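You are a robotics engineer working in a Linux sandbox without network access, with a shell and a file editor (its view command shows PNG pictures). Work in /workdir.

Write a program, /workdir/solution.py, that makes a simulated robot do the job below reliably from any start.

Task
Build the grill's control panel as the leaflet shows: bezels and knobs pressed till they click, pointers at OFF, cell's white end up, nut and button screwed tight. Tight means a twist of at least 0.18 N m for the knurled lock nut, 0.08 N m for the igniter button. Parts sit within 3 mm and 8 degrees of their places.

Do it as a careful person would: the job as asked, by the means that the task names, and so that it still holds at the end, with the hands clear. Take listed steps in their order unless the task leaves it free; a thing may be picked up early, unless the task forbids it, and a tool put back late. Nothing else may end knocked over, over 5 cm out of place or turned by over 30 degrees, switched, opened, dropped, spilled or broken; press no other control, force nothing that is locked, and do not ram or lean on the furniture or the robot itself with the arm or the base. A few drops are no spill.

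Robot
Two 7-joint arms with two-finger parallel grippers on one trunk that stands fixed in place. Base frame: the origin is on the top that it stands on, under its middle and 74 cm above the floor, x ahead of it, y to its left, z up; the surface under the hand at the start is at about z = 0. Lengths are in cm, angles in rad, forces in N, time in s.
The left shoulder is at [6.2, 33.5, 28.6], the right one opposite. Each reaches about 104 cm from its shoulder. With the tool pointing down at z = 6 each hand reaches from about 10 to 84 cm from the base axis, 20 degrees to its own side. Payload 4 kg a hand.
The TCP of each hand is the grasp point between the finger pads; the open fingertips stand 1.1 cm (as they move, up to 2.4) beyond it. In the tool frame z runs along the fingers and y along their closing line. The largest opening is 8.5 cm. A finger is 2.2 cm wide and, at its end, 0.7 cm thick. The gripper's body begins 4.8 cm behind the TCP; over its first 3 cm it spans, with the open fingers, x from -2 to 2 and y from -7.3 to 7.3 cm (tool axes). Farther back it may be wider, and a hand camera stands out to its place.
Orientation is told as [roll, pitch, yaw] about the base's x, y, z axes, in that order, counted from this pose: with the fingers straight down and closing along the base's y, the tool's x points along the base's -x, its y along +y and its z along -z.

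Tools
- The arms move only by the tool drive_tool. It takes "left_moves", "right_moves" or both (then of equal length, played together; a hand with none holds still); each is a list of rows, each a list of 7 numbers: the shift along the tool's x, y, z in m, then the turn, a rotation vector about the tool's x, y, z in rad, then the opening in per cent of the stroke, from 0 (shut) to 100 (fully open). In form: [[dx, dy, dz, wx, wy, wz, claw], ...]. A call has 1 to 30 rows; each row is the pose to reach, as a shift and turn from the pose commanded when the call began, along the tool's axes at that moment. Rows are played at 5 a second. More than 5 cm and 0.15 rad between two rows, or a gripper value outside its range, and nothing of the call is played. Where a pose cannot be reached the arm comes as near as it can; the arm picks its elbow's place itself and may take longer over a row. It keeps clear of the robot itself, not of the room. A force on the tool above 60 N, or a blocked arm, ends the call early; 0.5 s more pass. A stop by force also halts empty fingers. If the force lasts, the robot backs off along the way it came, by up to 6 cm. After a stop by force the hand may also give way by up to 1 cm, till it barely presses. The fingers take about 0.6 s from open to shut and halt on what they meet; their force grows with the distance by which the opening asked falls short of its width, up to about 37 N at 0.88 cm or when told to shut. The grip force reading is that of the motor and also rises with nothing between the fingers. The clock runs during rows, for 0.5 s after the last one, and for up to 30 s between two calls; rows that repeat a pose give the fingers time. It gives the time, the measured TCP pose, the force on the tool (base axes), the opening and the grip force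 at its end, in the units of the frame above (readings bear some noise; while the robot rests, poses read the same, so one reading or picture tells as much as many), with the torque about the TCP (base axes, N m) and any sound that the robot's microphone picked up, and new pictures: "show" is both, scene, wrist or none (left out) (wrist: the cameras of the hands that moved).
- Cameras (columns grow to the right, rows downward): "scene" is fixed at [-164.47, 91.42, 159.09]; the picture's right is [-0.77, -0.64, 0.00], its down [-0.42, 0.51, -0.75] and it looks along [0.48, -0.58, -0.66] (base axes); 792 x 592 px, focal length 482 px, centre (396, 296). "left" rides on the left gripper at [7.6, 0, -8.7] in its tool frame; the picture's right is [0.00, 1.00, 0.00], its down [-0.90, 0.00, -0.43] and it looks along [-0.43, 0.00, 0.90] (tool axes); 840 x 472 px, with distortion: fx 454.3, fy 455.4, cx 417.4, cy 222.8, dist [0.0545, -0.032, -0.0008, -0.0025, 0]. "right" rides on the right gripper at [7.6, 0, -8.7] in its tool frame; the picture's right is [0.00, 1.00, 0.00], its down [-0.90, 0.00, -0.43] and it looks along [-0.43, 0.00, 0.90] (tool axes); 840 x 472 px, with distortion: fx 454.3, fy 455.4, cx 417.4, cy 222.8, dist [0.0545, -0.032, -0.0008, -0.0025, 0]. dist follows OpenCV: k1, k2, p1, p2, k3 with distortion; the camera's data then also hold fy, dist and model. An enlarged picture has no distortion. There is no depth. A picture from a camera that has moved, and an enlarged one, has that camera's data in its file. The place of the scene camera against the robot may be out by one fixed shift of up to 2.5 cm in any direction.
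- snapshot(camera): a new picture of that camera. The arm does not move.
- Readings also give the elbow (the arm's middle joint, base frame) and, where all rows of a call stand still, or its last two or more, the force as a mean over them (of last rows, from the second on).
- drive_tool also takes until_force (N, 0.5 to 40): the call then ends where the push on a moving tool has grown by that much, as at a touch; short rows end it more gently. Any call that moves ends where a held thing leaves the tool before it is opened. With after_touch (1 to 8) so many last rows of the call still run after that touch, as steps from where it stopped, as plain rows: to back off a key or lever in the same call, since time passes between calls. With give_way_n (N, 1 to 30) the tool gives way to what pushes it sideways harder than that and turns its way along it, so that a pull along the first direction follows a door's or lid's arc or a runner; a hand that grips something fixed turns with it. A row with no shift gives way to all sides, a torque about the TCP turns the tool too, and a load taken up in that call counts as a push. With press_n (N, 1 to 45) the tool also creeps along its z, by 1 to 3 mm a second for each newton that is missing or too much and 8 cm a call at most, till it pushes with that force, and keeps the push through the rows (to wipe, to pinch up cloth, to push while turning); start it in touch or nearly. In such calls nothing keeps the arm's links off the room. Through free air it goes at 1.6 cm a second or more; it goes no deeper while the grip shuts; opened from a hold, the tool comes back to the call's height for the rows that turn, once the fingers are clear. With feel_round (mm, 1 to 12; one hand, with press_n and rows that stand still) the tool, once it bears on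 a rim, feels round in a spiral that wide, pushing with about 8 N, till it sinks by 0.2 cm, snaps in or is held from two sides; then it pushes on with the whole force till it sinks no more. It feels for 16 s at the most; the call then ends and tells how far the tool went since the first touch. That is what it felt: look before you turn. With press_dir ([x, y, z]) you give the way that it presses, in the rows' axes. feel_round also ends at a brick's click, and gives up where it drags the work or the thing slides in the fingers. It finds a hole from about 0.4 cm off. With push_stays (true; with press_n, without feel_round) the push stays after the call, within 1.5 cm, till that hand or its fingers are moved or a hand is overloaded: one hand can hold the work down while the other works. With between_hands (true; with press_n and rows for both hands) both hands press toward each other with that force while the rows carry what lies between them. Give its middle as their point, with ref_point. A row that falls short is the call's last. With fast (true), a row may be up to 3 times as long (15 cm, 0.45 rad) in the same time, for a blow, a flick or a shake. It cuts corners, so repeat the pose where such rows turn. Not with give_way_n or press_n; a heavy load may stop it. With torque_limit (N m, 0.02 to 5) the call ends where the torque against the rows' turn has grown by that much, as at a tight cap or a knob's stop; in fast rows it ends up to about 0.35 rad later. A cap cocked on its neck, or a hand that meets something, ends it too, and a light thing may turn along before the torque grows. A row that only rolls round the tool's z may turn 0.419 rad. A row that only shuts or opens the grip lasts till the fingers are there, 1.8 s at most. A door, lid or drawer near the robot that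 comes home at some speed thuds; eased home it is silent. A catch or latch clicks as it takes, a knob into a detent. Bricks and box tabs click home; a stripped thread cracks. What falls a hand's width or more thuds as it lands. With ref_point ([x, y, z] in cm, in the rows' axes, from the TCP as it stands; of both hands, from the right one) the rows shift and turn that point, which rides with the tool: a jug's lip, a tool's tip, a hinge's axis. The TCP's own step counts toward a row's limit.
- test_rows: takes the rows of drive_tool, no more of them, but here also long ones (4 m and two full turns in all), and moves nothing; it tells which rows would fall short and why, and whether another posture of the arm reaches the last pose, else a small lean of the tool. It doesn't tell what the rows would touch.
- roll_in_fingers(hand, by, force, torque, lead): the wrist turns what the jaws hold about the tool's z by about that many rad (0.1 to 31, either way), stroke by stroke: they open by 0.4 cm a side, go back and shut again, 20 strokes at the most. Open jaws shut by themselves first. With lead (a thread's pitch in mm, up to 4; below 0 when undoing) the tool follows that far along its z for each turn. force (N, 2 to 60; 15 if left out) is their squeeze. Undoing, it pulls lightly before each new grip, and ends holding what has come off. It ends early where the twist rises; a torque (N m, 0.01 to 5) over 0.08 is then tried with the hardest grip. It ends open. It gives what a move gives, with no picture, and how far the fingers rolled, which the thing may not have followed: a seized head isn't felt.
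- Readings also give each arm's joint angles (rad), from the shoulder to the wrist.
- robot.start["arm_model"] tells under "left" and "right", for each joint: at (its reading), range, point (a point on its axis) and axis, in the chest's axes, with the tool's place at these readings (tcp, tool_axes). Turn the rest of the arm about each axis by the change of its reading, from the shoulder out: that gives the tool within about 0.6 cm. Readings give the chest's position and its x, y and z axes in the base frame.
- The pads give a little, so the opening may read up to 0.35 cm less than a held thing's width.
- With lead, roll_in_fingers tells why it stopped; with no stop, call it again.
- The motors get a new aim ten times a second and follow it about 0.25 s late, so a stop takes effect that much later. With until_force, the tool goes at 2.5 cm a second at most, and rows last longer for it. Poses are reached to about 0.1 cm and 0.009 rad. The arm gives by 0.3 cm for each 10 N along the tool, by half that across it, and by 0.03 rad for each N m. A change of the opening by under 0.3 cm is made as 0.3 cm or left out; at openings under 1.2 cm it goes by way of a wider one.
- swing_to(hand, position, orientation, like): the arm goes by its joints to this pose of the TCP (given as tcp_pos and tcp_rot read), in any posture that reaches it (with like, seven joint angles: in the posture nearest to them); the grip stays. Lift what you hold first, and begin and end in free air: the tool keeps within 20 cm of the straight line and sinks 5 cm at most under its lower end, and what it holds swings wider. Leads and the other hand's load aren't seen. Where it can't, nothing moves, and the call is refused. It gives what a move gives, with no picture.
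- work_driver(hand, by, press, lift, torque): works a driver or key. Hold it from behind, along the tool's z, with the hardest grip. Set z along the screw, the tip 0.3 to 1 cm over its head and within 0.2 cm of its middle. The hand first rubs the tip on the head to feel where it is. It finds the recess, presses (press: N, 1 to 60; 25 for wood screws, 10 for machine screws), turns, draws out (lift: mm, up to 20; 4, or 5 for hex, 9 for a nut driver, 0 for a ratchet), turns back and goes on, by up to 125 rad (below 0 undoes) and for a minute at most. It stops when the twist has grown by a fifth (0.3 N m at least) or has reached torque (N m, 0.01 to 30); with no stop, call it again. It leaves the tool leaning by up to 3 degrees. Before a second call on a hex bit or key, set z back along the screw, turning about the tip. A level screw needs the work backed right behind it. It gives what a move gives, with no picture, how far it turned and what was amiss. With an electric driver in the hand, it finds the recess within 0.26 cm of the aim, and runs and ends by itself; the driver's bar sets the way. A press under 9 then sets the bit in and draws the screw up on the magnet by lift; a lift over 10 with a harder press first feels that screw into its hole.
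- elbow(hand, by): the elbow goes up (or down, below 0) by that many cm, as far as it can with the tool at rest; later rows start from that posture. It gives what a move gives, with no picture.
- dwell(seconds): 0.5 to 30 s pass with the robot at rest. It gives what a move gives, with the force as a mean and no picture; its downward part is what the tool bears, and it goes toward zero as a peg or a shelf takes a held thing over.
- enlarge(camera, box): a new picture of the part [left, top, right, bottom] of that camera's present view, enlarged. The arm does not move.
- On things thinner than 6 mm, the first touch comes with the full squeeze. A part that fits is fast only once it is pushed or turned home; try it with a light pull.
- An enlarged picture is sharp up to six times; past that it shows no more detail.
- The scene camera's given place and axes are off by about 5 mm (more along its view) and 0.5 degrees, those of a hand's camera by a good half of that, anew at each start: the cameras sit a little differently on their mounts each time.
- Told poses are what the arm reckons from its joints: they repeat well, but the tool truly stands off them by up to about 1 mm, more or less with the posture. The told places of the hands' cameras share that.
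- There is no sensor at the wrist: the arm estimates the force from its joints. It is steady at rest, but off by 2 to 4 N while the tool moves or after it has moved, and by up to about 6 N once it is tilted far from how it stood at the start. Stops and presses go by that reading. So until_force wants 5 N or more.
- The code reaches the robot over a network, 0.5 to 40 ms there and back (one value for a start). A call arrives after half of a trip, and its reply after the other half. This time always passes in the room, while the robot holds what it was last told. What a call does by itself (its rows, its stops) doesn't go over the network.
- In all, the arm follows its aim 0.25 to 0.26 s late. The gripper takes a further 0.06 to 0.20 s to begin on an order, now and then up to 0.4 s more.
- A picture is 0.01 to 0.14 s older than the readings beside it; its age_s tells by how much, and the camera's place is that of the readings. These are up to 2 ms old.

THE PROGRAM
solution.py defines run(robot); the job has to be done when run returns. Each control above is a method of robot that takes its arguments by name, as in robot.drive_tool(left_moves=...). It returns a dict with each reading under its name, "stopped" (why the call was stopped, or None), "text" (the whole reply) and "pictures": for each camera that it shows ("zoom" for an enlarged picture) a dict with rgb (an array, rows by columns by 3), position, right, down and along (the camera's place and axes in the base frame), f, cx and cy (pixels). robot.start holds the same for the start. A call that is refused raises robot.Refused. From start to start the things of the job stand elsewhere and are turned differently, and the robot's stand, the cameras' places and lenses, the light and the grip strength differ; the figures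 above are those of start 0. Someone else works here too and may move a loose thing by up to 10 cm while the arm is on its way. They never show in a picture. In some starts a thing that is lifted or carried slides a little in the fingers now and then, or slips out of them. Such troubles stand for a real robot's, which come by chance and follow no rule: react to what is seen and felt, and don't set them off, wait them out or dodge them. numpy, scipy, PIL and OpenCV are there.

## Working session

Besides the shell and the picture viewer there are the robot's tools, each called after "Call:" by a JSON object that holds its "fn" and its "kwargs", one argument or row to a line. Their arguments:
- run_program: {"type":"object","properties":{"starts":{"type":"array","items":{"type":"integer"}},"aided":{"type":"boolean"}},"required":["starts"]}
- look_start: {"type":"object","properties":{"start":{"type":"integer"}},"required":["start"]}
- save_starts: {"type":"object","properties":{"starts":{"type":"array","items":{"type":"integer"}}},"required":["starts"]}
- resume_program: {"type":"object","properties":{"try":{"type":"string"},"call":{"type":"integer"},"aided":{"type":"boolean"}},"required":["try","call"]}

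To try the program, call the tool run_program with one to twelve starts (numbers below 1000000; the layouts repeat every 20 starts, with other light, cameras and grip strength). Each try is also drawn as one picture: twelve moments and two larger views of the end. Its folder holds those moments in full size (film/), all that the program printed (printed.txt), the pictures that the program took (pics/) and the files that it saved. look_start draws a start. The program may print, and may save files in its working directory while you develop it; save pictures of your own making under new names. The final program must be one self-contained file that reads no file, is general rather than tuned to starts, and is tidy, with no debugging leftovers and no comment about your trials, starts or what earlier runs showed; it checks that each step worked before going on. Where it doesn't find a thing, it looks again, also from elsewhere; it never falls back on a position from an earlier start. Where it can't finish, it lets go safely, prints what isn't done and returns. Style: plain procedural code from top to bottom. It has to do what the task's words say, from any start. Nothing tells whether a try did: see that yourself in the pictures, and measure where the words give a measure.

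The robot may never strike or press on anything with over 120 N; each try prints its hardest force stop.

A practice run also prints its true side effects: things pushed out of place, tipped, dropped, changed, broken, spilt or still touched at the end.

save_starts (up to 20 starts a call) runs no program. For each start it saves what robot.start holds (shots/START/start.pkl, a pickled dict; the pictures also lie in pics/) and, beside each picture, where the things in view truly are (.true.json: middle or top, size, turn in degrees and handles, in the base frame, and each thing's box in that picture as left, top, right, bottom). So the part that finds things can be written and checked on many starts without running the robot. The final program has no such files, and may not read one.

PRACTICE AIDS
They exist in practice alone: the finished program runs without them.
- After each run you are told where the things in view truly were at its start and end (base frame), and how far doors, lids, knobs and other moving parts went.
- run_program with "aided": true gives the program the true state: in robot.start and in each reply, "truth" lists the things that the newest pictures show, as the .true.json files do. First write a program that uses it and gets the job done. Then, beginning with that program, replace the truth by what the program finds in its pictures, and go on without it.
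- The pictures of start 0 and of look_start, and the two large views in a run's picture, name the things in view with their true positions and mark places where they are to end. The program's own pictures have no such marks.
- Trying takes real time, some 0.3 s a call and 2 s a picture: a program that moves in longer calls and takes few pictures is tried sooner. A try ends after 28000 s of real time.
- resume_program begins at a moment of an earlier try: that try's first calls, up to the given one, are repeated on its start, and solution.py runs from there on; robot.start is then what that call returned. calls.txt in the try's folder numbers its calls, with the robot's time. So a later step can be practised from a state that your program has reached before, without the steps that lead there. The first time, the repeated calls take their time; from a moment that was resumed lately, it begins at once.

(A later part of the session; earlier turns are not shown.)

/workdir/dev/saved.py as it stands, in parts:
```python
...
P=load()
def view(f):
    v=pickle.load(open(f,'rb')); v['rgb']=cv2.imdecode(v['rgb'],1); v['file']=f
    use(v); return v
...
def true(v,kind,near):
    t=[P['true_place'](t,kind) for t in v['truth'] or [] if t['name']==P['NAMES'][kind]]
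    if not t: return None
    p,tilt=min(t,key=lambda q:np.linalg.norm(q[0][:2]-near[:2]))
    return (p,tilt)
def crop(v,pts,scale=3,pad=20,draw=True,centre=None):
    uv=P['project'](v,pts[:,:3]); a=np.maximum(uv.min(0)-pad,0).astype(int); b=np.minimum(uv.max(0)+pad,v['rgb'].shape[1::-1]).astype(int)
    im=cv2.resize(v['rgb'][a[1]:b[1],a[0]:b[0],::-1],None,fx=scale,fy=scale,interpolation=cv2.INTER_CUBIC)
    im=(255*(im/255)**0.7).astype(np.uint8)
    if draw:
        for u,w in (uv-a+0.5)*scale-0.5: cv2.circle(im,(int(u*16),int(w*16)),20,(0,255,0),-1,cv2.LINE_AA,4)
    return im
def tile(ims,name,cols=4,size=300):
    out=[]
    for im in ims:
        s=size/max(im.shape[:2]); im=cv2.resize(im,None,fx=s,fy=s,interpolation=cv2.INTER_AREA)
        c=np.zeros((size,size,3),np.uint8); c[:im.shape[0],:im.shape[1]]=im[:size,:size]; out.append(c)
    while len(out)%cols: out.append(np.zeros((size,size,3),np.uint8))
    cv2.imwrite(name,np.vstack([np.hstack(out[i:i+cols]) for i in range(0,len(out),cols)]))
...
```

```bash
cd /workdir && cat src/g_work.py
```

```text
# ---------------------------------------------------------------- planning a grasp

YAWS = np.arange(24) * TAU / 24
TILTS = (0.3, -0.3, 0.5, -0.5, 0.75, -0.75)
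HOVER = 9.0


def backed(pose, by):
    return np.array([*(pose[:3] - by * tool_axes(pose)[:, 2]), *pose[3:]])


def grasp_pose(place, grip, yaw, pitch):
    width, height, x = grip
    tip = spread(np.array([[x, 0, height + 1.1 * abs(math.sin(pitch))]]), place)[0]
    tip[:2] -= math.sin(pitch) * heading(yaw)
    return backed(np.array([*tip, yaw, pitch]), fingertip(width))


def as_load(thing, width, where):
    """A thing in the hand: its frame in the tool's, the pitch that holds it upright, and its turn against the tool."""
    pitch = math.atan2(where[0, 2], -where[2, 2])
    x, y, _ = tool_axes([0, 0, 0, 0, pitch]) @ where[:3, 0]
    return dict(thing=thing, width=width, frame=where, at=where[:3, 3], pitch=pitch, turn=math.atan2(y, x))


def load_of(thing, grip, yaw, pitch):
    pose = grasp_pose(thing['place'], grip, yaw, pitch)
    return as_load(thing, grip[0], np.linalg.inv(tool_frame(pose)) @ place_frame(thing['place']))


def holding_pose(load, point, yaw):
    """The pose at which the load stands upright on this point."""
    pose = np.array([*point[:3], yaw, load['pitch']], float)
    pose[:3] -= tool_axes(pose) @ load['at']
    return pose


def seat_place(hand, kind, seat):
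    jig = world['jig'][hand]
    return np.array([*spread(np.array([[*seat, PARTS[kind]['z']]]), jig)[0], jig[3]])


def seat_poses(hand, load, seat):
    """The poses that hold the load in its seat, each with its cost, best first."""
    kind = load['thing']['kind']
    place, posts = seat_place(hand, kind, seat), obstacles(load['thing'])
    yaws = place[3] + (np.array(PARTS[kind]['keyed']) - load['turn'] if 'keyed' in PARTS[kind] else YAWS)
    poses = [holding_pose(load, place, yaw) for yaw in yaws]
    costs = [awkwardness(hand, [pose, raised(pose, HOVER)], load['width'] + 0.9, posts) for pose in poses]
    return [(costs[k], poses[k]) for k in np.argsort(costs) if costs[k] < math.inf]


def spare_poses(hand, load, builder):
    """Poses that set the load on free bench where the building hand gets at it easily, best first."""
    spots, posts = world['bare'][world['bare'][:, 0] > 14][::3], obstacles(load['thing'])
    avoided = np.vstack([posts] + [(*spot, 7, 3) for _, spot in world['false']])
    aside = cdist(spots, avoided[:, :2]) - avoided[:, 3]
    costs = 8 * ramp((aside - 0.4 * np.minimum(avoided[:, 2], 22)).min(1), 7, 1) + np.where(aside.min(1) < 5, math.inf, 0)
    costs += 0.05 * np.linalg.norm(spots - load['thing']['place'][:2], axis=1)
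    for arm in (hand, builder):
        costs += 0.3 * np.maximum(np.abs(np.linalg.norm(spots - shoulder(arm)[:2], axis=1) - 43) - 9, 0)
    options = []
    for k in np.argsort(costs)[:200:25]:
        for yaw in YAWS[::2]:
            pose = holding_pose(load, [*spots[k], 0], yaw)
            options.append((costs[k] + awkwardness(hand, [pose, backed(pose, HOVER)], load['width'] + 0.9, posts), pose))
    return sorted((option for option in options if option[0] < math.inf), key=lambda option: option[0])


def grasp_options(kind, seat):
    """Ways to take a part of this kind, best first. With a builder named, it is only moved to where that hand gets it."""
    part, options = PARTS[kind], []
    for thing in loose(kind):
        posts, place = obstacles(thing), thing['place']
        faces = place[3] + np.array(part['faces']) if 'faces' in part else YAWS
        at_seat = {hand: [min([cost for cost, _ in seat_poses(hand, load_of(thing, part['grip'], yaw, 0), seat)] + [math.inf])
                          for yaw in (faces if 'keyed' in part else faces[:1])] for hand in SIDE}
        builder = min(SIDE, key=lambda hand: min(at_seat[hand]))
        grips = [(part['grip'], faces, 0)] + ([(part['handle'], YAWS, 2)] if 'handle' in part else [])
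        for hand, (grip, yaws, extra), pitch in itertools.product(SIDE, grips, (0, *TILTS)):
            for yaw, seat_cost in zip(yaws, itertools.cycle(at_seat[hand])):
                pose = grasp_pose(place, grip, yaw, pitch)
                cost = awkwardness(hand, [pose, backed(pose, HOVER)], grip[0] + 1.6, posts)
                cost += 0.3 * (hand != world['working']) + 3 * thing['failures']
                cost += 4 * sum(hand == other and np.abs(pose - tried).max() < 0.6 for other, tried in world['tried'])
                option = dict(thing=thing, hand=hand, grip=grip, yaw=yaw, pitch=pitch)
                if not extra and not pitch:
                    options.append(dict(option, cost=cost + seat_cost, builder=None))
                if kind != 'panel':
                    options.append(dict(option, cost=cost + min(at_seat[builder]) + 5 + extra + 3 * abs(pitch), builder=builder))
    return sorted((option for option in options if option['cost'] < math.inf), key=lambda option: option['cost'])


def choose(robot, kind, seat):
    """The best way to take a part that the arm can follow from the grasp to the seat."""
    for option in grasp_options(kind, seat)[:80]:
        thing, hand, grip, yaw, pitch = (option[name] for name in ('thing', 'hand', 'grip', 'yaw', 'pitch'))
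        pose, load = wound(hand, grasp_pose(thing['place'], grip, yaw, pitch)), load_of(thing, grip, yaw, pitch)
        hover = backed(pose, HOVER)
        use(robot, hand, hover)
        way = route(hand, here(hand), hover, grip[0] + 1.6) + [pose, hover]
        if in_reach(robot, hand, way, grip[0] + 1.6):
            ends = spare_poses(hand, load, option['builder']) if option['builder'] else seat_poses(hand, load, seat)
            ends.sort(key=lambda end: end[0] + 0.3 * abs(twist(hand, end[1]) - twist(hand, pose)))
            for _, end in ends[:6]:
                end = wound(hand, end)
                if in_reach(robot, hand, way + route(hand, hover, backed(end, HOVER), grip[0], load) + [end], grip[0]):
                    log('choose', kind, seat, hand, 'at', thing['place'], 'yaw', yaw, 'pitch', pitch, 'w', grip[0], 'cost', option['cost'], 'relay' if option['builder'] else '', 'end', end)  # dev
                    return dict(option, end=end)
    return None


# ---------------------------------------------------------------- taking and putting down

def holds(hand, load):
    return abs(reading(hand, 'opening') - load['width']) < min(0.4, 0.5 * load['width'])


def stand_still(robot, hand, opening, rows=2, **options):
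    """Works the fingers, or presses, where the hand is."""
    world['opening'][hand] = opening
    return note(robot.drive_tool(**{hand + '_moves': [[0, 0, 0, 0, 0, 0, claw(opening)]] * rows}, **options))


def let_go(robot, hand, width):
    stand_still(robot, hand, width + 0.9)
    move(robot, hand, [backed(here(hand), HOVER)], width + 0.9)


def forget(thing):
    world['things'] = [other for other in world['things'] if other is not thing]


def sight(robot, hand, thing):
    """Measures a loose thing in a fresh picture. False if it does not stand as it was thought to."""
    view, kind, before = look(robot, hand), thing['kind'], thing['place']
    place = measure(view, kind, before, 2.1)
    save('sight_' + kind, view, kind=kind, guess=before, place=place)  # dev
    log('  sight', kind, place, np.array(view.get('last', (0, 0))[:2]), place is not None and versus_truth(kind, place, True))  # dev
    if place is None:
        forget(thing)
        world['false'].append((kind, before[:2]))
        list_things([view], [kind], before * [1, 1, 0, 0], 13)
        look_again(robot, kind, before)
        return False
    thing['place'] = place
    return np.linalg.norm(place[:2] - before[:2]) < 1.5 and ('keyed' not in PARTS[kind] or abs(wrap(place[3] - before[3])) < 0.3)


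def view_across(hand, place):
    """A pose from which the camera takes in the whole panel."""
    poses = [raised(grasp_pose(place, (0, 0, ROW_X), place[3] + side, 0), 21) for side in (0, math.pi)]
    return min(poses, key=lambda pose: awkwardness(hand, [pose], FULL_OPENING, obstacles()))


def take(robot, plan):
    """Grips the thing after a last look at it, and lifts it. Gives the load, or None."""
    thing, hand, grip, yaw, pitch = (plan[name] for name in ('thing', 'hand', 'grip', 'yaw', 'pitch'))
    opening, planned, large = grip[0] + 1.6, thing['place'], thing['kind'] == 'panel'
    pose = grasp_pose(planned, grip, yaw, pitch)
    world['tried'].append((hand, pose))
    if not travel(robot, hand, view_across(hand, planned) if large else backed(pose, HOVER), FULL_OPENING if large else opening):
        return None
    if not sight(robot, hand, thing):
        world['tried'].pop()
        return None
    yaw += wrap(thing['place'][3] - planned[3]) * ('faces' in PARTS[thing['kind']])
    pose = wound(hand, grasp_pose(thing['place'], grip, yaw, pitch))
    if large and not travel(robot, hand, backed(pose, HOVER), opening):
        return None
    pose[3] = here(hand)[3] + wrap(pose[3] - here(hand)[3])
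    move(robot, hand, [backed(pose, HOVER - 1)], opening)
    if move(robot, hand, [pose], opening, step=0.8, until_force=8) and settle(robot, hand, pose, opening):
        stand_still(robot, hand, 0)
        load = load_of(thing, grip, yaw, pitch)
        log('  grip', reading(hand, 'opening'), reading(hand, 'grip_force'), here(hand) - pose, reading(hand, 'wrist_force'))  # dev
        if holds(hand, load):
            world['tried'].pop()
            move(robot, hand, [backed(pose, 1), backed(pose, HOVER + 4 * large)], 0, step=2.5)
            return dict(load, taken=pose)
    log('  NO GRIP', here(hand) - pose, versus_truth(thing['kind'], thing['place']))  # dev
    thing['failures'] += 1
    let_go(robot, hand, opening - 0.9)
    return None


def as_held(view, load):
    """The load as the picture shows it to sit in the fingers; as it was gripped, if the picture leaves doubt."""
    kind, tool = load['thing']['kind'], tool_frame(view['tool'])
    where, pads = tool @ load['frame'], tool @ frame([0, 0, fingertip(load['width']) - 1], np.eye(3))
    edges, slides = visible_edges(view, kind, where), trials(0.7, 0, 0.7, 0, 0.3, 0) + [0, 0, 0.4, 0, 0, 0]
    share, found = fit_edges(view, edges, where, pads, trials(0.2, 0, 0, 0, 0, 0), (0.3, 0.1, 0.05, 0.02, 0.005, 0.01))
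    _, slid = fit_edges(view, edges, where, pads, slides, (2, 0.1, 2, 0.02, 1, 0.01))
    rival, slid = fit_edges(view, visible_edges(view, kind, slid), slid, pads, np.zeros((1, 6)), (1, 0.1, 1, 0.02, 0.5, 0.01))
    view['last'] = (share, rival, into(tool, slid[:3, 3]) - load['at'], as_load(0, 0, np.linalg.inv(tool) @ slid)['pitch'] - load['pitch'])  # dev
    if rival > share + 0.1:
        share, found = rival, slid
    turn = pointer_turn(view, found) if kind == 'knob' else 0.0
    held = as_load(load['thing'], load['width'], np.linalg.inv(tool) @ found @ place_frame([0, 0, 0, turn or 0.0]))
    t = [true_place(t, kind) for t in world['now'].get('truth', []) if t['name'] == NAMES[kind]]  # dev
    if t: t = min(t, key=lambda q: np.linalg.norm(q[0][:3] - view['tool'][:3])); t = ('truly', into(tool, t[0][:3]) - load['at'], wrap(t[0][3] - view['tool'][3] - load['turn']), 'tilt', t[1])  # dev
    log('  held', held['at'] - load['at'], held['pitch'] - load['pitch'], wrap(held['turn'] - load['turn']), np.array(view['last'][:2]), *t)  # dev
    save('held_' + kind, view, kind=kind, load={k: v for k, v in load.items() if k != 'thing'}, jig=world['jig'])  # dev
    return held if share > 0.33 else load


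def put_down(robot, hand, load, end):
    """Stands the load on the bench at the planned pose. False if it does not get there."""
    thing, point = load['thing'], end[:3] + tool_axes(end) @ load['at']
    if not (travel(robot, hand, raised(end, HOVER + 4 * (thing['kind'] == 'panel')), 0, load) and holds(hand, load)):
        return False
    held = as_held(look(robot, hand), load)
    pose = holding_pose(held, point, here(hand)[3])
    move(robot, hand, [[*pose[:2], here(hand)[2], *pose[3:]]], 0)
    move(robot, hand, [raised(pose, 1)], 0, step=1.5, until_force=10)
    if holds(hand, load):
        move(robot, hand, [raised(pose, -0.5)], 0, step=0.2, until_force=6)
    log('  put down', here(hand) - pose)  # dev
    if not holds(hand, load) or here(hand)[2] > pose[2] + 1.0:
        world['false'].append((None, point[:2]))
        return False
    thing['place'] = np.array([*point[:2], 0, pose[3] + held['turn']])
    let_go(robot, hand, load['width'])
    return True


def set_aside(robot, hand, load, end):
    """Empties the hand: at the planned pose, or else on other free bench. Looks for a load that has slipped out."""
    thing = load['thing']
    for attempt in range(4):
        if not holds(hand, load):
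            log('  DROPPED', thing['kind'], here(hand), world['heard'][-1:])  # dev
            forget(thing)
            move(robot, hand, [raised(here(hand), 3), raised(here(hand), max(3, 26 - here(hand)[2]))], reading(hand, 'opening'))
            stand_still(robot, hand, FULL_OPENING)
            view = look(robot, hand)
            save('dropped_' + thing['kind'], view, kind=thing['kind'], things=[dict(t) for t in world['things']]); log('  truth', [(t['centre'], t['yaw'], t['tilt']) for t in world['now'].get('truth', []) if t['name'] == NAMES[thing['kind']]])  # dev
            list_things([view], [thing['kind']], here(hand)[:4] * [1, 1, 0, 0], 18)
            look_again(robot, thing['kind'], here(hand))
            return
        if attempt:
            spare = [pose for _, pose in spare_poses(hand, load, hand) if thing['kind'] != 'panel']
            end = next((pose for pose in spare[:12] if in_reach(robot, hand, route(hand, here(hand), pose, 0, load), 0)), load['taken'])
        if put_down(robot, hand, load, end):
            return
    move(robot, hand, [raised(here(hand), 1 - here(hand)[2])], 0, step=0.5, until_force=6)
    let_go(robot, hand, load['width'])
    raise Unfinished('a ' + thing['kind'] + ' could not be set down')


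# ---------------------------------------------------------------- building in

TIGHT = {'nut': 0.26, 'button': 0.14}
CLICKED = ('bezel', 'knob')


def lower_in(robot, hand, load, pose):
    """Lowers the load into its seat, feeling for it if it stands on the rim. True once it is down."""
    part = PARTS[load['thing']['kind']]
    above = raised(pose, part['entry'] + 0.5)
    move(robot, hand, [[*pose[:2], here(hand)[2], *pose[3:]]], 0)
    if not (move(robot, hand, [above], 0, step=1.0, until_force=10) and settle(robot, hand, above, 0) and holds(hand, load)):
        log('  NOT ABOVE', here(hand) - above)  # dev
        return False
    move(robot, hand, [raised(pose, -0.3)], 0, step=0.25, until_force=6)
    log('  lowered', here(hand) - pose, reading(hand, 'wrist_force'))  # dev
    for options in ({}, {'feel_round': 4}):
        if here(hand)[2] - pose[2] > part['rest'] and holds(hand, load):
            stand_still(robot, hand, 0, rows=8, press_n=10, **options)
            log('  pressed', options, here(hand) - pose, reading(hand, 'wrist_force'), (world['now']['stopped'] or '')[28:90])  # dev
    return here(hand)[2] - pose[2] < part['rest'] and holds(hand, load)


def screw_tight(robot, hand, load, place):
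    """Screws on the nut or the button from a grip on the neck's axis. True if it ran down its thread and is tight."""
    kind, foot = load['thing']['kind'], here(hand)[:3] + tool_axes(here(hand)) @ load['at']
    stand_still(robot, hand, load['width'] + 0.9)
    settle(robot, hand, grasp_pose([*place[:2], foot[2], 0], PARTS[kind]['grip'], here(hand)[3], 0), load['width'] + 0.9)
    for _ in range(2):
        stand_still(robot, hand, 0)
        stand_still(robot, hand, 0, rows=6, press_n=6)
        rolled, stopped = 0.0, None
        while not stopped and rolled < 60:
            reply = note(robot.roll_in_fingers(hand=hand, by=20, lead=2, torque=TIGHT[kind]))
            rolled, stopped = rolled + max(reply['fingers rolled'], 1), reply['stopped']
            log('  rolled', reply['fingers rolled'], reply['stopped'], here(hand))  # dev
        if rolled > 10:
            return 'twist' in (stopped or '')
        note(robot.roll_in_fingers(hand=hand, by=-rolled - 1, lead=-2))
    return False


def click_home(robot, hand, load):
    """Presses a bezel or knob till it clicks: first in the grip, then on its top."""
    kind, heard, pose = load['thing']['kind'], len(world['heard']), here(hand)
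    for force in (14, 22):
        if len(world['heard']) == heard:
            stand_still(robot, hand, 0, rows=6, press_n=force)
            log('  press', force, here(hand) - pose)  # dev
    if len(world['heard']) == heard:
        top, opening = (3.2, 0) if kind == 'knob' else (1.3, 4.4)
        top = pose[2] + (tool_axes(pose) @ load['at'])[2] + top + fingertip(opening)
        stand_still(robot, hand, load['width'] + 0.9)
        move(robot, hand, [[*pose[:2], top + 2.5, pose[3], 0]], load['width'] + 0.9, step=5)
        settle(robot, hand, np.array([*pose[:2], top + 1.5, pose[3], 0]), world['opening'][hand])
        stand_still(robot, hand, opening)
        move(robot, hand, [[*pose[:2], top - 0.8, pose[3], 0]], opening, step=0.25, until_force=6)
        log('  on top', here(hand)[2] - top)  # dev
        for force in (30, 38, 45):
            if len(world['heard']) == heard:
                stand_still(robot, hand, opening, rows=8, press_n=force)
                log('  press top', force, here(hand)[2] - top)  # dev
        for _ in range(2):
            move(robot, hand, [[*pose[:2], top + 3, pose[3], 0]], opening, step=5)
    return len(world['heard']) > heard


def seen_seated(robot, hand, thing, place):
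    """Whether a picture, from here or from the side, shows the part in its seat."""
    start = here(hand)
    for aside in (0, 4, -3):
        if aside:
            pose = raised(start, 5) + [*aside * heading(start[3]), 0, 0, 0]
            if not in_reach(robot, hand, [pose], FULL_OPENING) or gaps(hand_balls(FULL_OPENING), pose, obstacles()).min() < 1:
                continue
            move(robot, hand, [pose], FULL_OPENING)
        view = look(robot, hand)
        share, found = fit_place(view, thing['kind'], place, 0.3, thing)
        miss = np.abs(found - place)
        save('built_' + thing['kind'], view, kind=thing['kind'], place=place, things=[dict(t) for t in world['things']]); log('  seated', thing['kind'], share, found - place, versus_truth(thing['kind'], place, True))  # dev
        if share > (0.3 if thing['kind'] == 'bezel' else 0.45) and miss[:2].max() < 0.35 and abs(wrap(miss[3])) < 0.12:
            return True
    return False


def build_in(robot, hand, load, seat, end):
    """Carries the load to its seat and makes it fast there. False if it is still in the hand, or has slipped out."""
    thing, kind = load['thing'], load['thing']['kind']
    part, place = PARTS[kind], seat_place(hand, kind, seat)
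    if not (travel(robot, hand, raised(end, part['entry'] + 4), 0, load) and holds(hand, load)):
        return False
    held, yaw = as_held(look(robot, hand), load), here(hand)[3]
    if abs(held['pitch']) > 0.035 or np.abs(held['at'] - load['at']).max() > 0.55:
        log('  SLID')  # dev
        return False
    if 'keyed' in part:
        turn = min(part['keyed'], key=lambda turn: abs(wrap(place[3] + turn - held['turn'] - yaw)))
        place, yaw = place + [0, 0, 0, turn], yaw + wrap(place[3] + turn - held['turn'] - yaw)
    if not lower_in(robot, hand, held, holding_pose(held, place, yaw)):
        if holds(hand, load):
            move(robot, hand, [raised(here(hand), 3), raised(here(hand), HOVER)], 0, step=1.5)
        return False
    fast = screw_tight(robot, hand, held, place) if kind in TIGHT else click_home(robot, hand, held) if kind in CLICKED else True
    let_go(robot, hand, max(load['width'], reading(hand, 'opening') - 0.9))
    thing['place'], thing['built'] = place, True
    if not fast:
        raise Unfinished('a ' + kind + ' is in its seat but not fast')
    if not seen_seated(robot, hand, thing, place):
        log('  NOT SEEN SEATED')  # dev
    return True


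def fill(robot, kind, seat):
    """Builds one part of this kind into this seat."""
    for _ in range(12):
        if not loose(kind):
            look_again(robot, kind)
        plan = choose(robot, kind, seat)
        if plan is None:
            log('  NO PLAN', [t['place'].round(1).tolist() for t in loose(kind)])  # dev
            world['false'] = [(kind, thing['place'][:2]) for thing in loose(kind)]
            for thing in loose(kind):
                forget(thing)
            continue
        load = take(robot, plan)
        if load and not plan['builder'] and build_in(robot, plan['hand'], load, seat, plan['end']):
            return
        if load:
            set_aside(robot, plan['hand'], load, plan['end'] if plan['builder'] else load['taken'])
    raise Unfinished('no ' + kind + ' could be found and built in')


def run(robot):
    world.update(now={}, heard=[], wood={}, jig={}, working=None, things=[], posts=np.zeros((0, 4)), false=[], tried=[],
                 mount={hand: np.zeros(6) for hand in SIDE}, opening={hand: FULL_OPENING for hand in SIDE})
    note(robot.start)
    world['shoulders'] = {hand: np.array(robot.start['arm_model'][hand]['point'][0]) * [1, 1, 0] + robot.start['chest position']
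                          for hand in SIDE}
    steps = [(kind, seat) for kind, part in PARTS.items() for seat in part['seats']]
    try:
        survey(robot)
        while steps:
            fill(robot, *steps[0])
            steps.pop(0)
    except (Unfinished, robot.Refused) as why:
        print('Stopped:', why)
        print('Not done:', ', '.join(kind for kind, _ in steps))
    except Exception: import traceback; log(traceback.format_exc()); print('CRASH')  # dev
    if world['working']:
        park(robot, world['working'])
    log('END', len(steps), 'left')  # dev
```

```bash
cd /workdir && cat dev/t_survey.py dev/saved.py dev/ed.py && ls runs
```

```text
import sys,time; sys.path.insert(0,'/workdir/dev')
from saved import P,np
import data2,collections
P['log']=lambda *a:None
for s in map(int,sys.argv[1:]):
    V=[P['as_view'](v['pic'],v['hand'],np.array([*v['pose'][:4],v['pose'][4] if len(v['pose'])>4 else 0]),8.5) for v in data2.views(s) if v['tag']=='survey']
    W=P['world']; W['mount']={h:np.zeros(6) for h in P['SIDE']}; W['wood']={h:P['wood_hue']([v for v in V if v['hand']==h]) for h in P['SIDE']}
    t=time.time(); jig=P['find_jig'](V); W.update(things=[dict(kind='jig',place=jig,built=True)],posts=np.zeros((0,4)),false=[]); T=data2.parts(s)
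    P['list_things'](V,['panel'],(32,jig[1],0),62); pan=sorted(round(float(f[0]),2) for f in W['dbg'])[-2:]
    P['list_things'](V,P['PARTS'],(32,jig[1],0),62)
    ok=lambda k,p: any(q[0]==k and np.hypot(*(p[:2]-q[1:3]))<1.2 for q in T)
    print(s,'%.0fs'%(time.time()-t),len(W['things'])-1,'panel',pan,'wrong',[(t['kind'],t['place'][:2].round()) for t in W['things'][2:] if not ok(t['kind'],t['place'])],'low true',sorted((round(float(f[0]),2),f[1]) for f in W['dbg'] if ok(*f[1:]))[:2],'high false',sorted((round(float(f[0]),2),f[1]) for f in W['dbg'] if not ok(*f[1:]))[-2:],flush=True)
import pickle, glob, numpy as np, cv2, os, sys, math
def load(*names):
    ns={}; cwd=os.getcwd(); os.chdir('/tmp')
    for f in sorted(glob.glob('/workdir/src/[a-z]_*.py')): exec(compile(open(f).read(),f,'exec'),ns)
    os.chdir(cwd); ns['world']['now']={'clock':0}; ns['save']=lambda *a,**k:None
    return ns
P=load()
def view(f):
    v=pickle.load(open(f,'rb')); v['rgb']=cv2.imdecode(v['rgb'],1); v['file']=f
    use(v); return v
def use(v):
    P['world'].update(mount=v['mount'],wood=v['wood']); P['world']['now']['truth']=v['truth'] or []
def files(tag,runs='0*'): return sorted(glob.glob(f'/workdir/runs/{runs}/v*_{tag}.pkl'))
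def true(v,kind,near):
    t=[P['true_place'](t,kind) for t in v['truth'] or [] if t['name']==P['NAMES'][kind]]
    if not t: return None
    p,tilt=min(t,key=lambda q:np.linalg.norm(q[0][:2]-near[:2]))
    return (p,tilt)
def crop(v,pts,scale=3,pad=20,draw=True,centre=None):
    uv=P['project'](v,pts[:,:3]); a=np.maximum(uv.min(0)-pad,0).astype(int); b=np.minimum(uv.max(0)+pad,v['rgb'].shape[1::-1]).astype(int)
    im=cv2.resize(v['rgb'][a[1]:b[1],a[0]:b[0],::-1],None,fx=scale,fy=scale,interpolation=cv2.INTER_CUBIC)
    im=(255*(im/255)**0.7).astype(np.uint8)
    if draw:
        for u,w in (uv-a+0.5)*scale-0.5: cv2.circle(im,(int(u*16),int(w*16)),20,(0,255,0),-1,cv2.LINE_AA,4)
    return im
def tile(ims,name,cols=4,size=300):
    out=[]
    for im in ims:
        s=size/max(im.shape[:2]); im=cv2.resize(im,None,fx=s,fy=s,interpolation=cv2.INTER_AREA)
        c=np.zeros((size,size,3),np.uint8); c[:im.shape[0],:im.shape[1]]=im[:size,:size]; out.append(c)
    while len(out)%cols: out.append(np.zeros((size,size,3),np.uint8))
    cv2.imwrite(name,np.vstack([np.hstack(out[i:i+cols]) for i in range(0,len(out),cols)]))
def held_outline(v,outline,load=None):
    l=load or v['load']; axes=P['tool_axes'](v['tool'])
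    return P['moved'](outline,np.array([*(v['tool'][:3]+axes@l['at']),l['turn']]),axes@P['tool_axes']([0,0,0,0,l['pitch']]).T)
import re
def sub(f,a,b):
    p='/workdir/src/'+f; s=open(p).read(); assert s.count(a)==1,(f,a,s.count(a)); open(p,'w').write(s.replace(a,b))
def func(f,name,text):
    """replace a whole top-level function (text may hold several, or be empty)"""
    p='/workdir/src/'+f; s=open(p).read()
    m=re.search(r'^def '+name+r'\(.*?(?=^\S|\Z)',s,re.S|re.M); assert m,(f,name)
    tail='\n\n\n' if m.end()<len(s) else '\n'
    open(p,'w').write(s[:m.start()]+(text.strip('\n')+tail if text.strip() else '')+s[m.end():])
002_start1
003_start0
004_start0
005_start0
006_start0
006_start14
007_start0
007_start1
007_start2
007_start3
007_start4
007_start5
007_start6
007_start7
007_start8
007_start9
008_start10
008_start11
008_start12
008_start13
008_start14
008_start15
008_start16
008_start17
008_start18
008_start19
009_start0
010_start0
011_start0
012_start0
013_start0
014_start0
015_start14
015_start17
016_start21
016_start22
016_start25
016_start27
016_start29
016_start30
016_start32
016_start36
017_start0
017_start3
017_start5
018_start0
019_start1
019_start2
019_start3
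019_start4
019_start5
019_start6
019_start7
019_start8
020_start6
020_start8
021_start1
021_start14
021_start17
021_start2
021_start3
021_start5
021_start8
021_start9
```

```bash
cd /workdir && ls runs/021_start8 | head -80; cat runs/021_start8/printed.txt | tail -5; grep -n "knob\|press\|on top\|held\|STOP" runs/021_start8/log.txt | tail -50 | cut -c1-220
```

```text
calls.txt
film
film.png
log.txt
map.pkl
pics
printed.txt
solution.py
v001_sight_valve.pkl
v002_held_valve.pkl
v003_built_valve.pkl
v004_sight_valve.pkl
v005_held_valve.pkl
v006_built_valve.pkl
v007_sight_valve.pkl
v008_held_valve.pkl
v009_built_valve.pkl
v010_sight_valve.pkl
v011_held_valve.pkl
v012_built_valve.pkl
v013_sight_module.pkl
v014_held_module.pkl
v015_built_module.pkl
v016_sight_panel.pkl
v017_held_panel.pkl
v018_built_panel.pkl
v019_sight_nut.pkl
v020_held_nut.pkl
v021_sight_nut.pkl
v022_sight_nut.pkl
v023_sight_nut.pkl
v024_held_nut.pkl
v025_built_nut.pkl
v026_sight_cell.pkl
v027_held_cell.pkl
v028_built_cell.pkl
v029_sight_button.pkl
v030_held_button.pkl
v031_built_button.pkl
v032_sight_bezel.pkl
v033_held_bezel.pkl
v034_built_bezel.pkl
v035_sight_bezel.pkl
v036_held_bezel.pkl
v037_built_bezel.pkl
v038_sight_bezel.pkl
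v039_held_bezel.pkl
v040_sight_bezel.pkl
v041_held_bezel.pkl
v042_built_bezel.pkl
v043_sight_bezel.pkl
v044_held_bezel.pkl
v045_sight_bezel.pkl
v046_held_bezel.pkl
v047_built_bezel.pkl
v048_sight_knob.pkl
v049_held_knob.pkl
v050_built_knob.pkl
v051_sight_knob.pkl
v052_held_knob.pkl
v053_built_knob.pkl
v054_sight_knob.pkl
v055_held_knob.pkl
v056_built_knob.pkl
v057_sight_knob.pkl
v058_held_knob.pkl
v059_sight_knob.pkl
v060_held_knob.pkl
v061_built_knob.pkl
118:[913]   STOP right stopped in row 1 (right hand): the held thing left the tool; the commanded pose is now the [29.98, 7.6, 11.05, 2.353, -0.001] [30.01, 7.52, 12.624, 2.353, 0.0]
133:[993]   held [-0.01, 0.051, -0.002] -0.0 0.0 [0.575, 0.514] truly [-0.184, -0.007, -0.063] 0.507 tilt 0
138:[1026]   held [0.011, 0.047, -0.001] 0.0 0.0 [0.494, 0.55] truly [-0.052, -0.023, 0.011] 0.505 tilt 1
140:[1036]   press 14 [0.02, 0.02, -0.03, 0.0, 0.003]
141:[1037]   press 22 [0.03, 0.03, -0.04, 0.0, 0.003]
142:[1045]   on top -0.15
144:[1048]   press top 30 -0.3
145:[1048]   STOP right stopped in row 1 (right hand): the held thing left the tool; the commanded pose is now the [30.05, -9.51, 11.46, 2.618, -0.004] [30.09, -9.5, 12.59, 2.618, 0.0]
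150:[1069]   held [-0.081, 0.015, -0.006] 0.0 0.001 [0.493, 0.568] truly [-0.216, -0.001, 0.024] -0.229 tilt 1
155:[1101]   held [0.04, 0.045, -0.003] 0.0 -0.0 [0.598, 0.602] truly [-0.057, -0.022, 0.071] -0.21 tilt 1
157:[1111]   press 14 [0.02, 0.02, -0.03, 0.002, 0.004]
158:[1113]   press 22 [0.04, 0.03, -0.04, 0.002, 0.004]
159:[1120]   on top -0.212
161:[1123]   press top 30 -0.362
162:[1123]   STOP right stopped in row 1 (right hand): the held thing left the tool; the commanded pose is now the [30.03, -19.42, 11.62, 2.351, -0.002] [30.01, -19.5, 12.672, 2.351, 0.0]
164:[1127] choose knob (2.9, 18.5) right at [56.118, -43.079, 0.0, 5.949] yaw 2.88 pitch 0 w 4.5 cost 0.559  end [30.039, 17.442, 10.232, 3.213, 0.0]
165:[1131]   sight knob [56.215, -43.107, 0.0, -0.4] [0.95, 0.651] ERR [0.02, -0.11, 0.0, -0.02] tilt 0
167:[1148]   held [-0.1, 0.082, 0.205] 0.011 0.013 [0.528, 0.712] truly [-0.194, -0.016, 0.158] 0.027 tilt 1
169:[1157]   press 14 [0.1, 0.01, -0.03, 0.0, 0.0]
171:[1159]   press 22 [0.12, 0.0, -0.11, 0.0, 0.002]
172:[1162]   seated knob 0.658 [0.068, -0.018, -0.0, 0.038] ERR [0.04, -0.06, -0.0, -0.02] tilt 0
173:[1162] choose knob (2.9, 8.5) right at [47.708, -40.143, 0.0, 4.352] yaw 1.833 pitch 0 w 4.5 cost 0.0  end [30.029, 7.442, 10.232, 3.763, 0.0]
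174:[1168]   sight knob [47.547, -40.345, 0.0, -1.854] [0.95, 0.688] ERR [0.05, -0.14, 0.0, -0.02] tilt 0
176:[1183]   held [-0.035, 0.066, -0.001] -0.0 -0.069 [0.5, 0.433] truly [-0.06, -0.019, -0.022] 0.008 tilt 0
178:[1190]   press 14 [0.02, 0.01, -0.02, -0.001, 0.004]
179:[1192]   press 22 [0.02, 0.01, -0.03, -0.008, 0.011]
180:[1200]   on top -0.188
181:[1203]   press top 30 -0.228
183:[1205]   press top 38 -0.308
184:[1209]   seated knob 0.533 [0.007, 0.118, 0.0, 0.045] ERR [0.03, -0.16, -0.0, -0.07] tilt 0
185:[1209] choose knob (2.9, -8.5) right at [35.719, -47.879, 0.0, 5.32] yaw 2.88 pitch 0 w 4.5 cost 0.06  end [30.013, -9.558, 10.232, 3.842, 0.0]
186:[1216]   sight knob [35.807, -47.824, -0.0, -1.024] [0.949, 0.631] ERR [0.01, -0.12, -0.0, -0.03] tilt 0
188:[1230]   held [0.031, 0.024, 0.004] 0.0 -0.045 [0.449, 0.48] truly [-0.004, 0.006, 0.118] 0.028 tilt 0
190:[1239]   press 14 [0.05, 0.09, -0.03, 0.002, 0.002]
191:[1240]   press 22 [0.05, 0.09, -0.04, 0.002, 0.004]
192:[1249]   on top -0.333
193:[1251]   press top 30 -0.363
195:[1254]   press top 38 -0.443
196:[1257]   seated knob 0.513 [0.01, 0.046, -0.0, 0.019] ERR [0.01, -0.06, -0.0, -0.07] tilt 0
197:[1257] choose knob (2.9, -18.5) right at [26.38, -43.54, 0.0, 1.269] yaw 2.618 pitch -0.3 w 4.5 cost 6.553 relay end [42.364, -46.0, 3.657, 3.142, -0.3]
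198:[1262]   sight knob [26.611, -43.362, 0.0, 1.401] [0.95, 0.703] ERR [0.11, -0.16, 0.0, 0.02] tilt 0
200:[1274]   held [-0.016, 0.111, 0.006] 0.0 -0.042 [0.749, 0.774] truly [-0.242, 0.042, 0.098] -0.022 tilt 1
202:[1293] choose knob (2.9, -18.5) right at [42.0, -46.0, 0.0, 1.883] yaw 0.785 pitch 0 w 4.5 cost 0.0  end [30.004, -19.558, 10.232, 5.185, 0.0]
203:[1298]   sight knob [41.781, -45.905, 0.0, 1.882] [0.949, 0.521] ERR [-0.02, -0.11, 0.0, -0.02] tilt 0
205:[1318]   held [0.115, 0.075, 0.006] 0.0 0.059 [0.606, 0.7] truly [0.036, -0.002, 0.248] 0.019 tilt 0
207:[1327]   press 14 [0.03, 0.02, -0.02, 0.002, 0.0]
208:[1328]   press 22 [0.05, 0.05, -0.03, 0.002, 0.0]
209:[1337]   on top -0.431
211:[1339]   press top 30 -0.561
212:[1344]   seated knob 0.52 [0.077, -0.009, 0.0, -0.03] ERR [0.0, 0.04, -0.0, 0.03] tilt 0
```

```bash
cd /workdir && cat dev/t_show.py; cat dev/t_held.py | head -40; grep -n "calibrated" runs/021_*/log.txt | cut -c1-200; grep -n -i "force" runs/021_start8/calls.txt | head -5; head -3 runs/021_start8/calls.txt
```

```text
import sys,time; sys.path.insert(0,'/workdir/dev')
from saved import *
P['world']['things']=[]
ims=[]
for f in sys.argv[1:]:
    v=view(glob.glob('/workdir/runs/'+f+'*')[0]); k=v['kind']; p=P['measure'](v,k,v['guess'],2.1)
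    w=P['place_frame'](v['guess'] if p is None else p); e=P['visible_edges'](v,k,w)
    ims.append(crop(v,P['out_of'](w,e[:,:3]),scale=2,pad=45)); print(f,v['guess'].round(2),p if p is None else p.round(2),true(v,k,v['guess']))
tile(ims,'/tmp/t.png',cols=4,size=380)
import sys,time; sys.path.insert(0,'/workdir/dev')
from saved import *
P['world']['things']=[]
runs=sys.argv[1]; slide=float(sys.argv[2]); rng=np.random.default_rng(0)
def getload(v):
    l=v['load']; F=l['frame'] if 'frame' in l else P['frame'](l['at'],P['tool_axes']([0,0,0,0,l['pitch']]).T@P['turned'](l['turn']))
    return P['as_load'](dict(kind=v['kind']),l['width'],F)
for k in sys.argv[3:] or ['valve','module','panel','nut','cell','button','bezel','knob']:
    E=[];S=[];t0=time.time()
    for f in files('held_'+k,runs)[:40]:
        v=view(f); l=getload(v)
        if abs(v['opening']-l['width'])>0.4: continue
        pad=P['frame']([0,0,1.3],np.eye(3)); c=slide*rng.uniform([-.4,0,-.15],[.4,.6,.15])
        l2=P['as_load'](l['thing'],l['width'],np.linalg.inv(pad@P['frame']([c[0],0,c[1]],P['turned'](0,c[2]))@np.linalg.inv(pad))@l['frame'])
        h=P['as_held'](v,l2)
        if h is None: print('  ',f[14:],'none',np.round(v['last'][:2],2)); continue
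        e=np.r_[h['at']-l['at'],h['pitch']-l['pitch'],P['wrap'](h['turn']-l['turn'])]
        t=true(v,k,v['tool'])
        if k=='knob' and t: e[4]=P['wrap'](h['turn']+v['tool'][3]-t[0][3])
        E.append(e); S.append(np.r_[v['last'][:2],v['last'][1]-v['last'][0],v['last'][2],v['last'][3]])
        if np.abs(e[:3]).max()>0.22 or abs(e[3:]).max()>0.04: print('  ',f[14:],e.round(2),np.round(v['last'][:2],2),c.round(2) if slide else '')
    E=np.array(E); S=np.array(S); print(k,len(E),'mean',E.mean(0).round(2),'sd',E.std(0).round(3),'share min/med',S[:,0].min().round(2),np.median(S[:,0]).round(2),'max gain',S[:,2].max().round(2),'free sd',S[:,3:].std(0).round(2),'%.2fs'%((time.time()-t0)/len(E)))
runs/021_start1/log.txt:2:[91] calibrated left 27 median miss 0.013 [-0.111, 0.408, 0.154] [1.768, 2.037, -2.3] [27.136, 3.988, 0.0, -0.0]
runs/021_start1/log.txt:3:[140] calibrated right 25 median miss 0.009 [-0.074, 0.165, -0.425] [0.891, 0.381, 3.575] [27.119, 4.009, 0.0, -0.001]
runs/021_start14/log.txt:2:[89] calibrated left 20 median miss 0.008 [-0.153, 0.296, 0.023] [-3.848, 0.849, 2.51] [17.113, -16.009, 0.0, -0.002]
runs/021_start14/log.txt:3:[140] calibrated right 28 median miss 0.011 [0.149, 0.053, -0.049] [-4.328, -0.431, -2.437] [17.124, -16.137, 0.0, 0.0]
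runs/021_start17/log.txt:2:[90] calibrated left 27 median miss 0.024 [0.002, -0.158, 0.932] [-8.631, 8.689, -2.163] [22.029, 3.977, 0.0, -0.0]
runs/021_start17/log.txt:3:[140] calibrated right 23 median miss 0.016 [0.006, 0.062, -0.2] [2.136, -3.403, 1.269] [22.126, 4.007, 0.0, -0.004]
runs/021_start2/log.txt:2:[102] calibrated left 18 median miss 0.009 [-0.033, 0.161, -0.514] [-4.224, 5.112, -1.46] [27.169, -26.057, 0.0, 0.001]
runs/021_start2/log.txt:3:[152] calibrated right 32 median miss 0.01 [-0.004, -0.092, -0.156] [-1.803, -1.476, -2.057] [27.072, -26.013, 0.0, -0.001]
runs/021_start3/log.txt:2:[93] calibrated left 25 median miss 0.017 [0.057, -0.104, 0.326] [-3.669, 7.156, 2.978] [27.124, -6.034, 0.0, -0.0]
runs/021_start3/log.txt:3:[144] calibrated right 26 median miss 0.006 [0.004, 0.068, 0.153] [-3.609, -3.268, -1.592] [27.065, -6.012, 0.0, -0.001]
runs/021_start5/log.txt:2:[91] calibrated left 27 median miss 0.013 [-0.249, -0.025, -0.179] [-5.41, -1.681, -0.161] [27.019, 4.105, 0.0, -0.001]
runs/021_start5/log.txt:3:[141] calibrated right 24 median miss 0.019 [-0.064, 0.102, -0.183] [-5.49, -0.828, 3.562] [27.066, 4.076, 0.0, -0.001]
runs/021_start8/log.txt:2:[90] calibrated left 25 median miss 0.014 [-0.056, -0.142, -0.144] [-1.148, 5.989, 2.811] [27.076, -1.008, 0.0, -0.0]
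runs/021_start8/log.txt:3:[141] calibrated right 24 median miss 0.021 [-0.092, -0.004, 0.209] [-5.669, -5.024, 2.279] [27.121, -1.055, 0.0, -0.001]
runs/021_start9/log.txt:2:[100] calibrated left 19 median miss 0.012 [0.115, -0.079, -0.212] [-0.562, 1.055, 5.331] [27.079, -16.03, 0.0, -0.004]
runs/021_start9/log.txt:3:[150] calibrated right 28 median miss 0.02 [-0.107, -0.046, 0.078] [-2.581, -0.521, -3.426] [27.066, -16.052, 0.0, -0.0]
1 1.9 s drive_tool
2 8.2 s swing_to
3 10.8 s drive_tool
```

```bash
cd /workdir && cat > /tmp/k.py <<'E'
import sys; sys.path.insert(0,'/workdir/dev')
from saved import *
P['world']['things']=[]
ims=[]
for n in sys.argv[1:]:
    v=view(glob.glob('/workdir/runs/'+n+'*')[0]); l=v['load']; l=P['as_load'](dict(kind='knob'),l['width'],l['frame'])
    h=P['as_held'](v,l); tool=P['tool_frame'](v['tool']); w=tool@h['frame']
    e=P['visible_edges'](v,'knob',w); pts=np.vstack([P['out_of'](w,e[:,:3]),P['out_of'](w,P['stroke']((0.65,0,3.19),(1.65,0,3.19))[:,:3])])
    ims.append(crop(v,pts,scale=2,pad=25)); t=true(v,'knob',v['tool']); print(n,v['pointer'],P['wrap'](h['turn']+v['tool'][3]-t[0][3]))
tile(ims,'/tmp/t.png',cols=3,size=500)
E
python3 /tmp/k.py 021_start8/v049 021_start8/v052 021_start8/v055 021_start8/v060 021_start8/v058 021_start3/v05*held
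```

```text
Traceback (most recent call last):
  File "/tmp/k.py", line 7, in <module>
    h=P['as_held'](v,l); tool=P['tool_frame'](v['tool']); w=tool@h['frame']
  File "/workdir/src/g_work.py", line 205, in as_held
    save('held_' + kind, view, kind=kind, load={k: v for k, v in load.items() if k != 'thing'}, jig=world['jig'])  # dev
                                                                                                    ~~~~~^^^^^^^
KeyError: 'jig'
```

View /tmp/t.png

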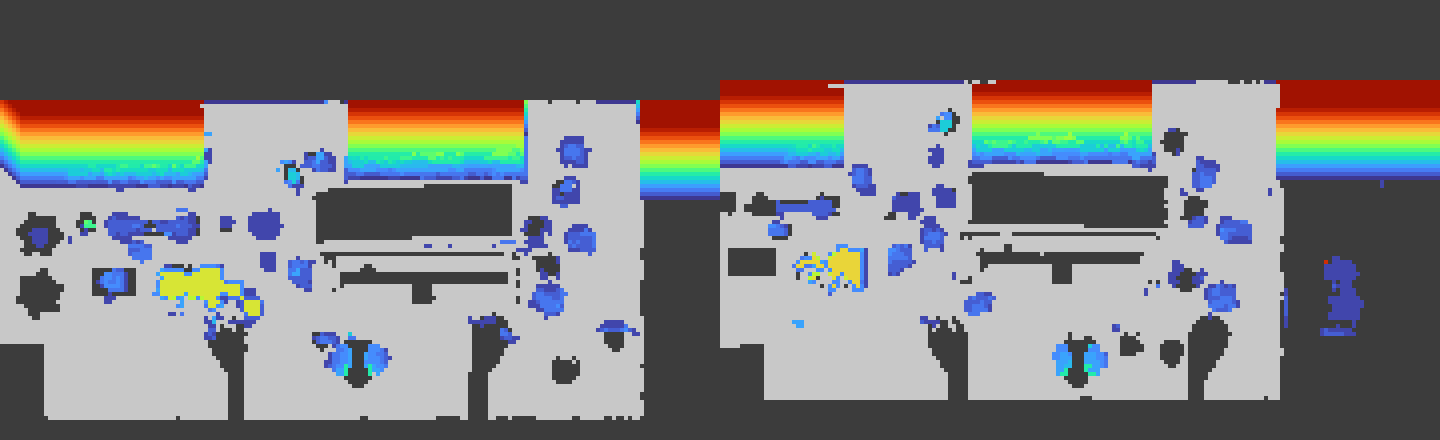

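```bash
cd /workdir && sed -i "s/ns\['world'\]\['now'\]={'clock':0};/ns['world']['now']={'clock':0}; ns['world']['jig']={};/" dev/saved.py && python3 /tmp/k.py 021_start8/v049 021_start8/v052 021_start8/v055 021_start8/v060 021_start8/v058 021_start3/v05*held
```

```text
021_start8/v049 0.91322875 -0.014407912106491949
021_start8/v052 0.912389 -0.0766262906859474
021_start8/v055 0.90679455 -0.07269806551255442
021_start8/v060 0.5866216 0.040458699197991166
021_start8/v058 0.6328294 -0.019901178960406884
021_start3/v05*held 0.49122187 -0.0004521627049571819
```

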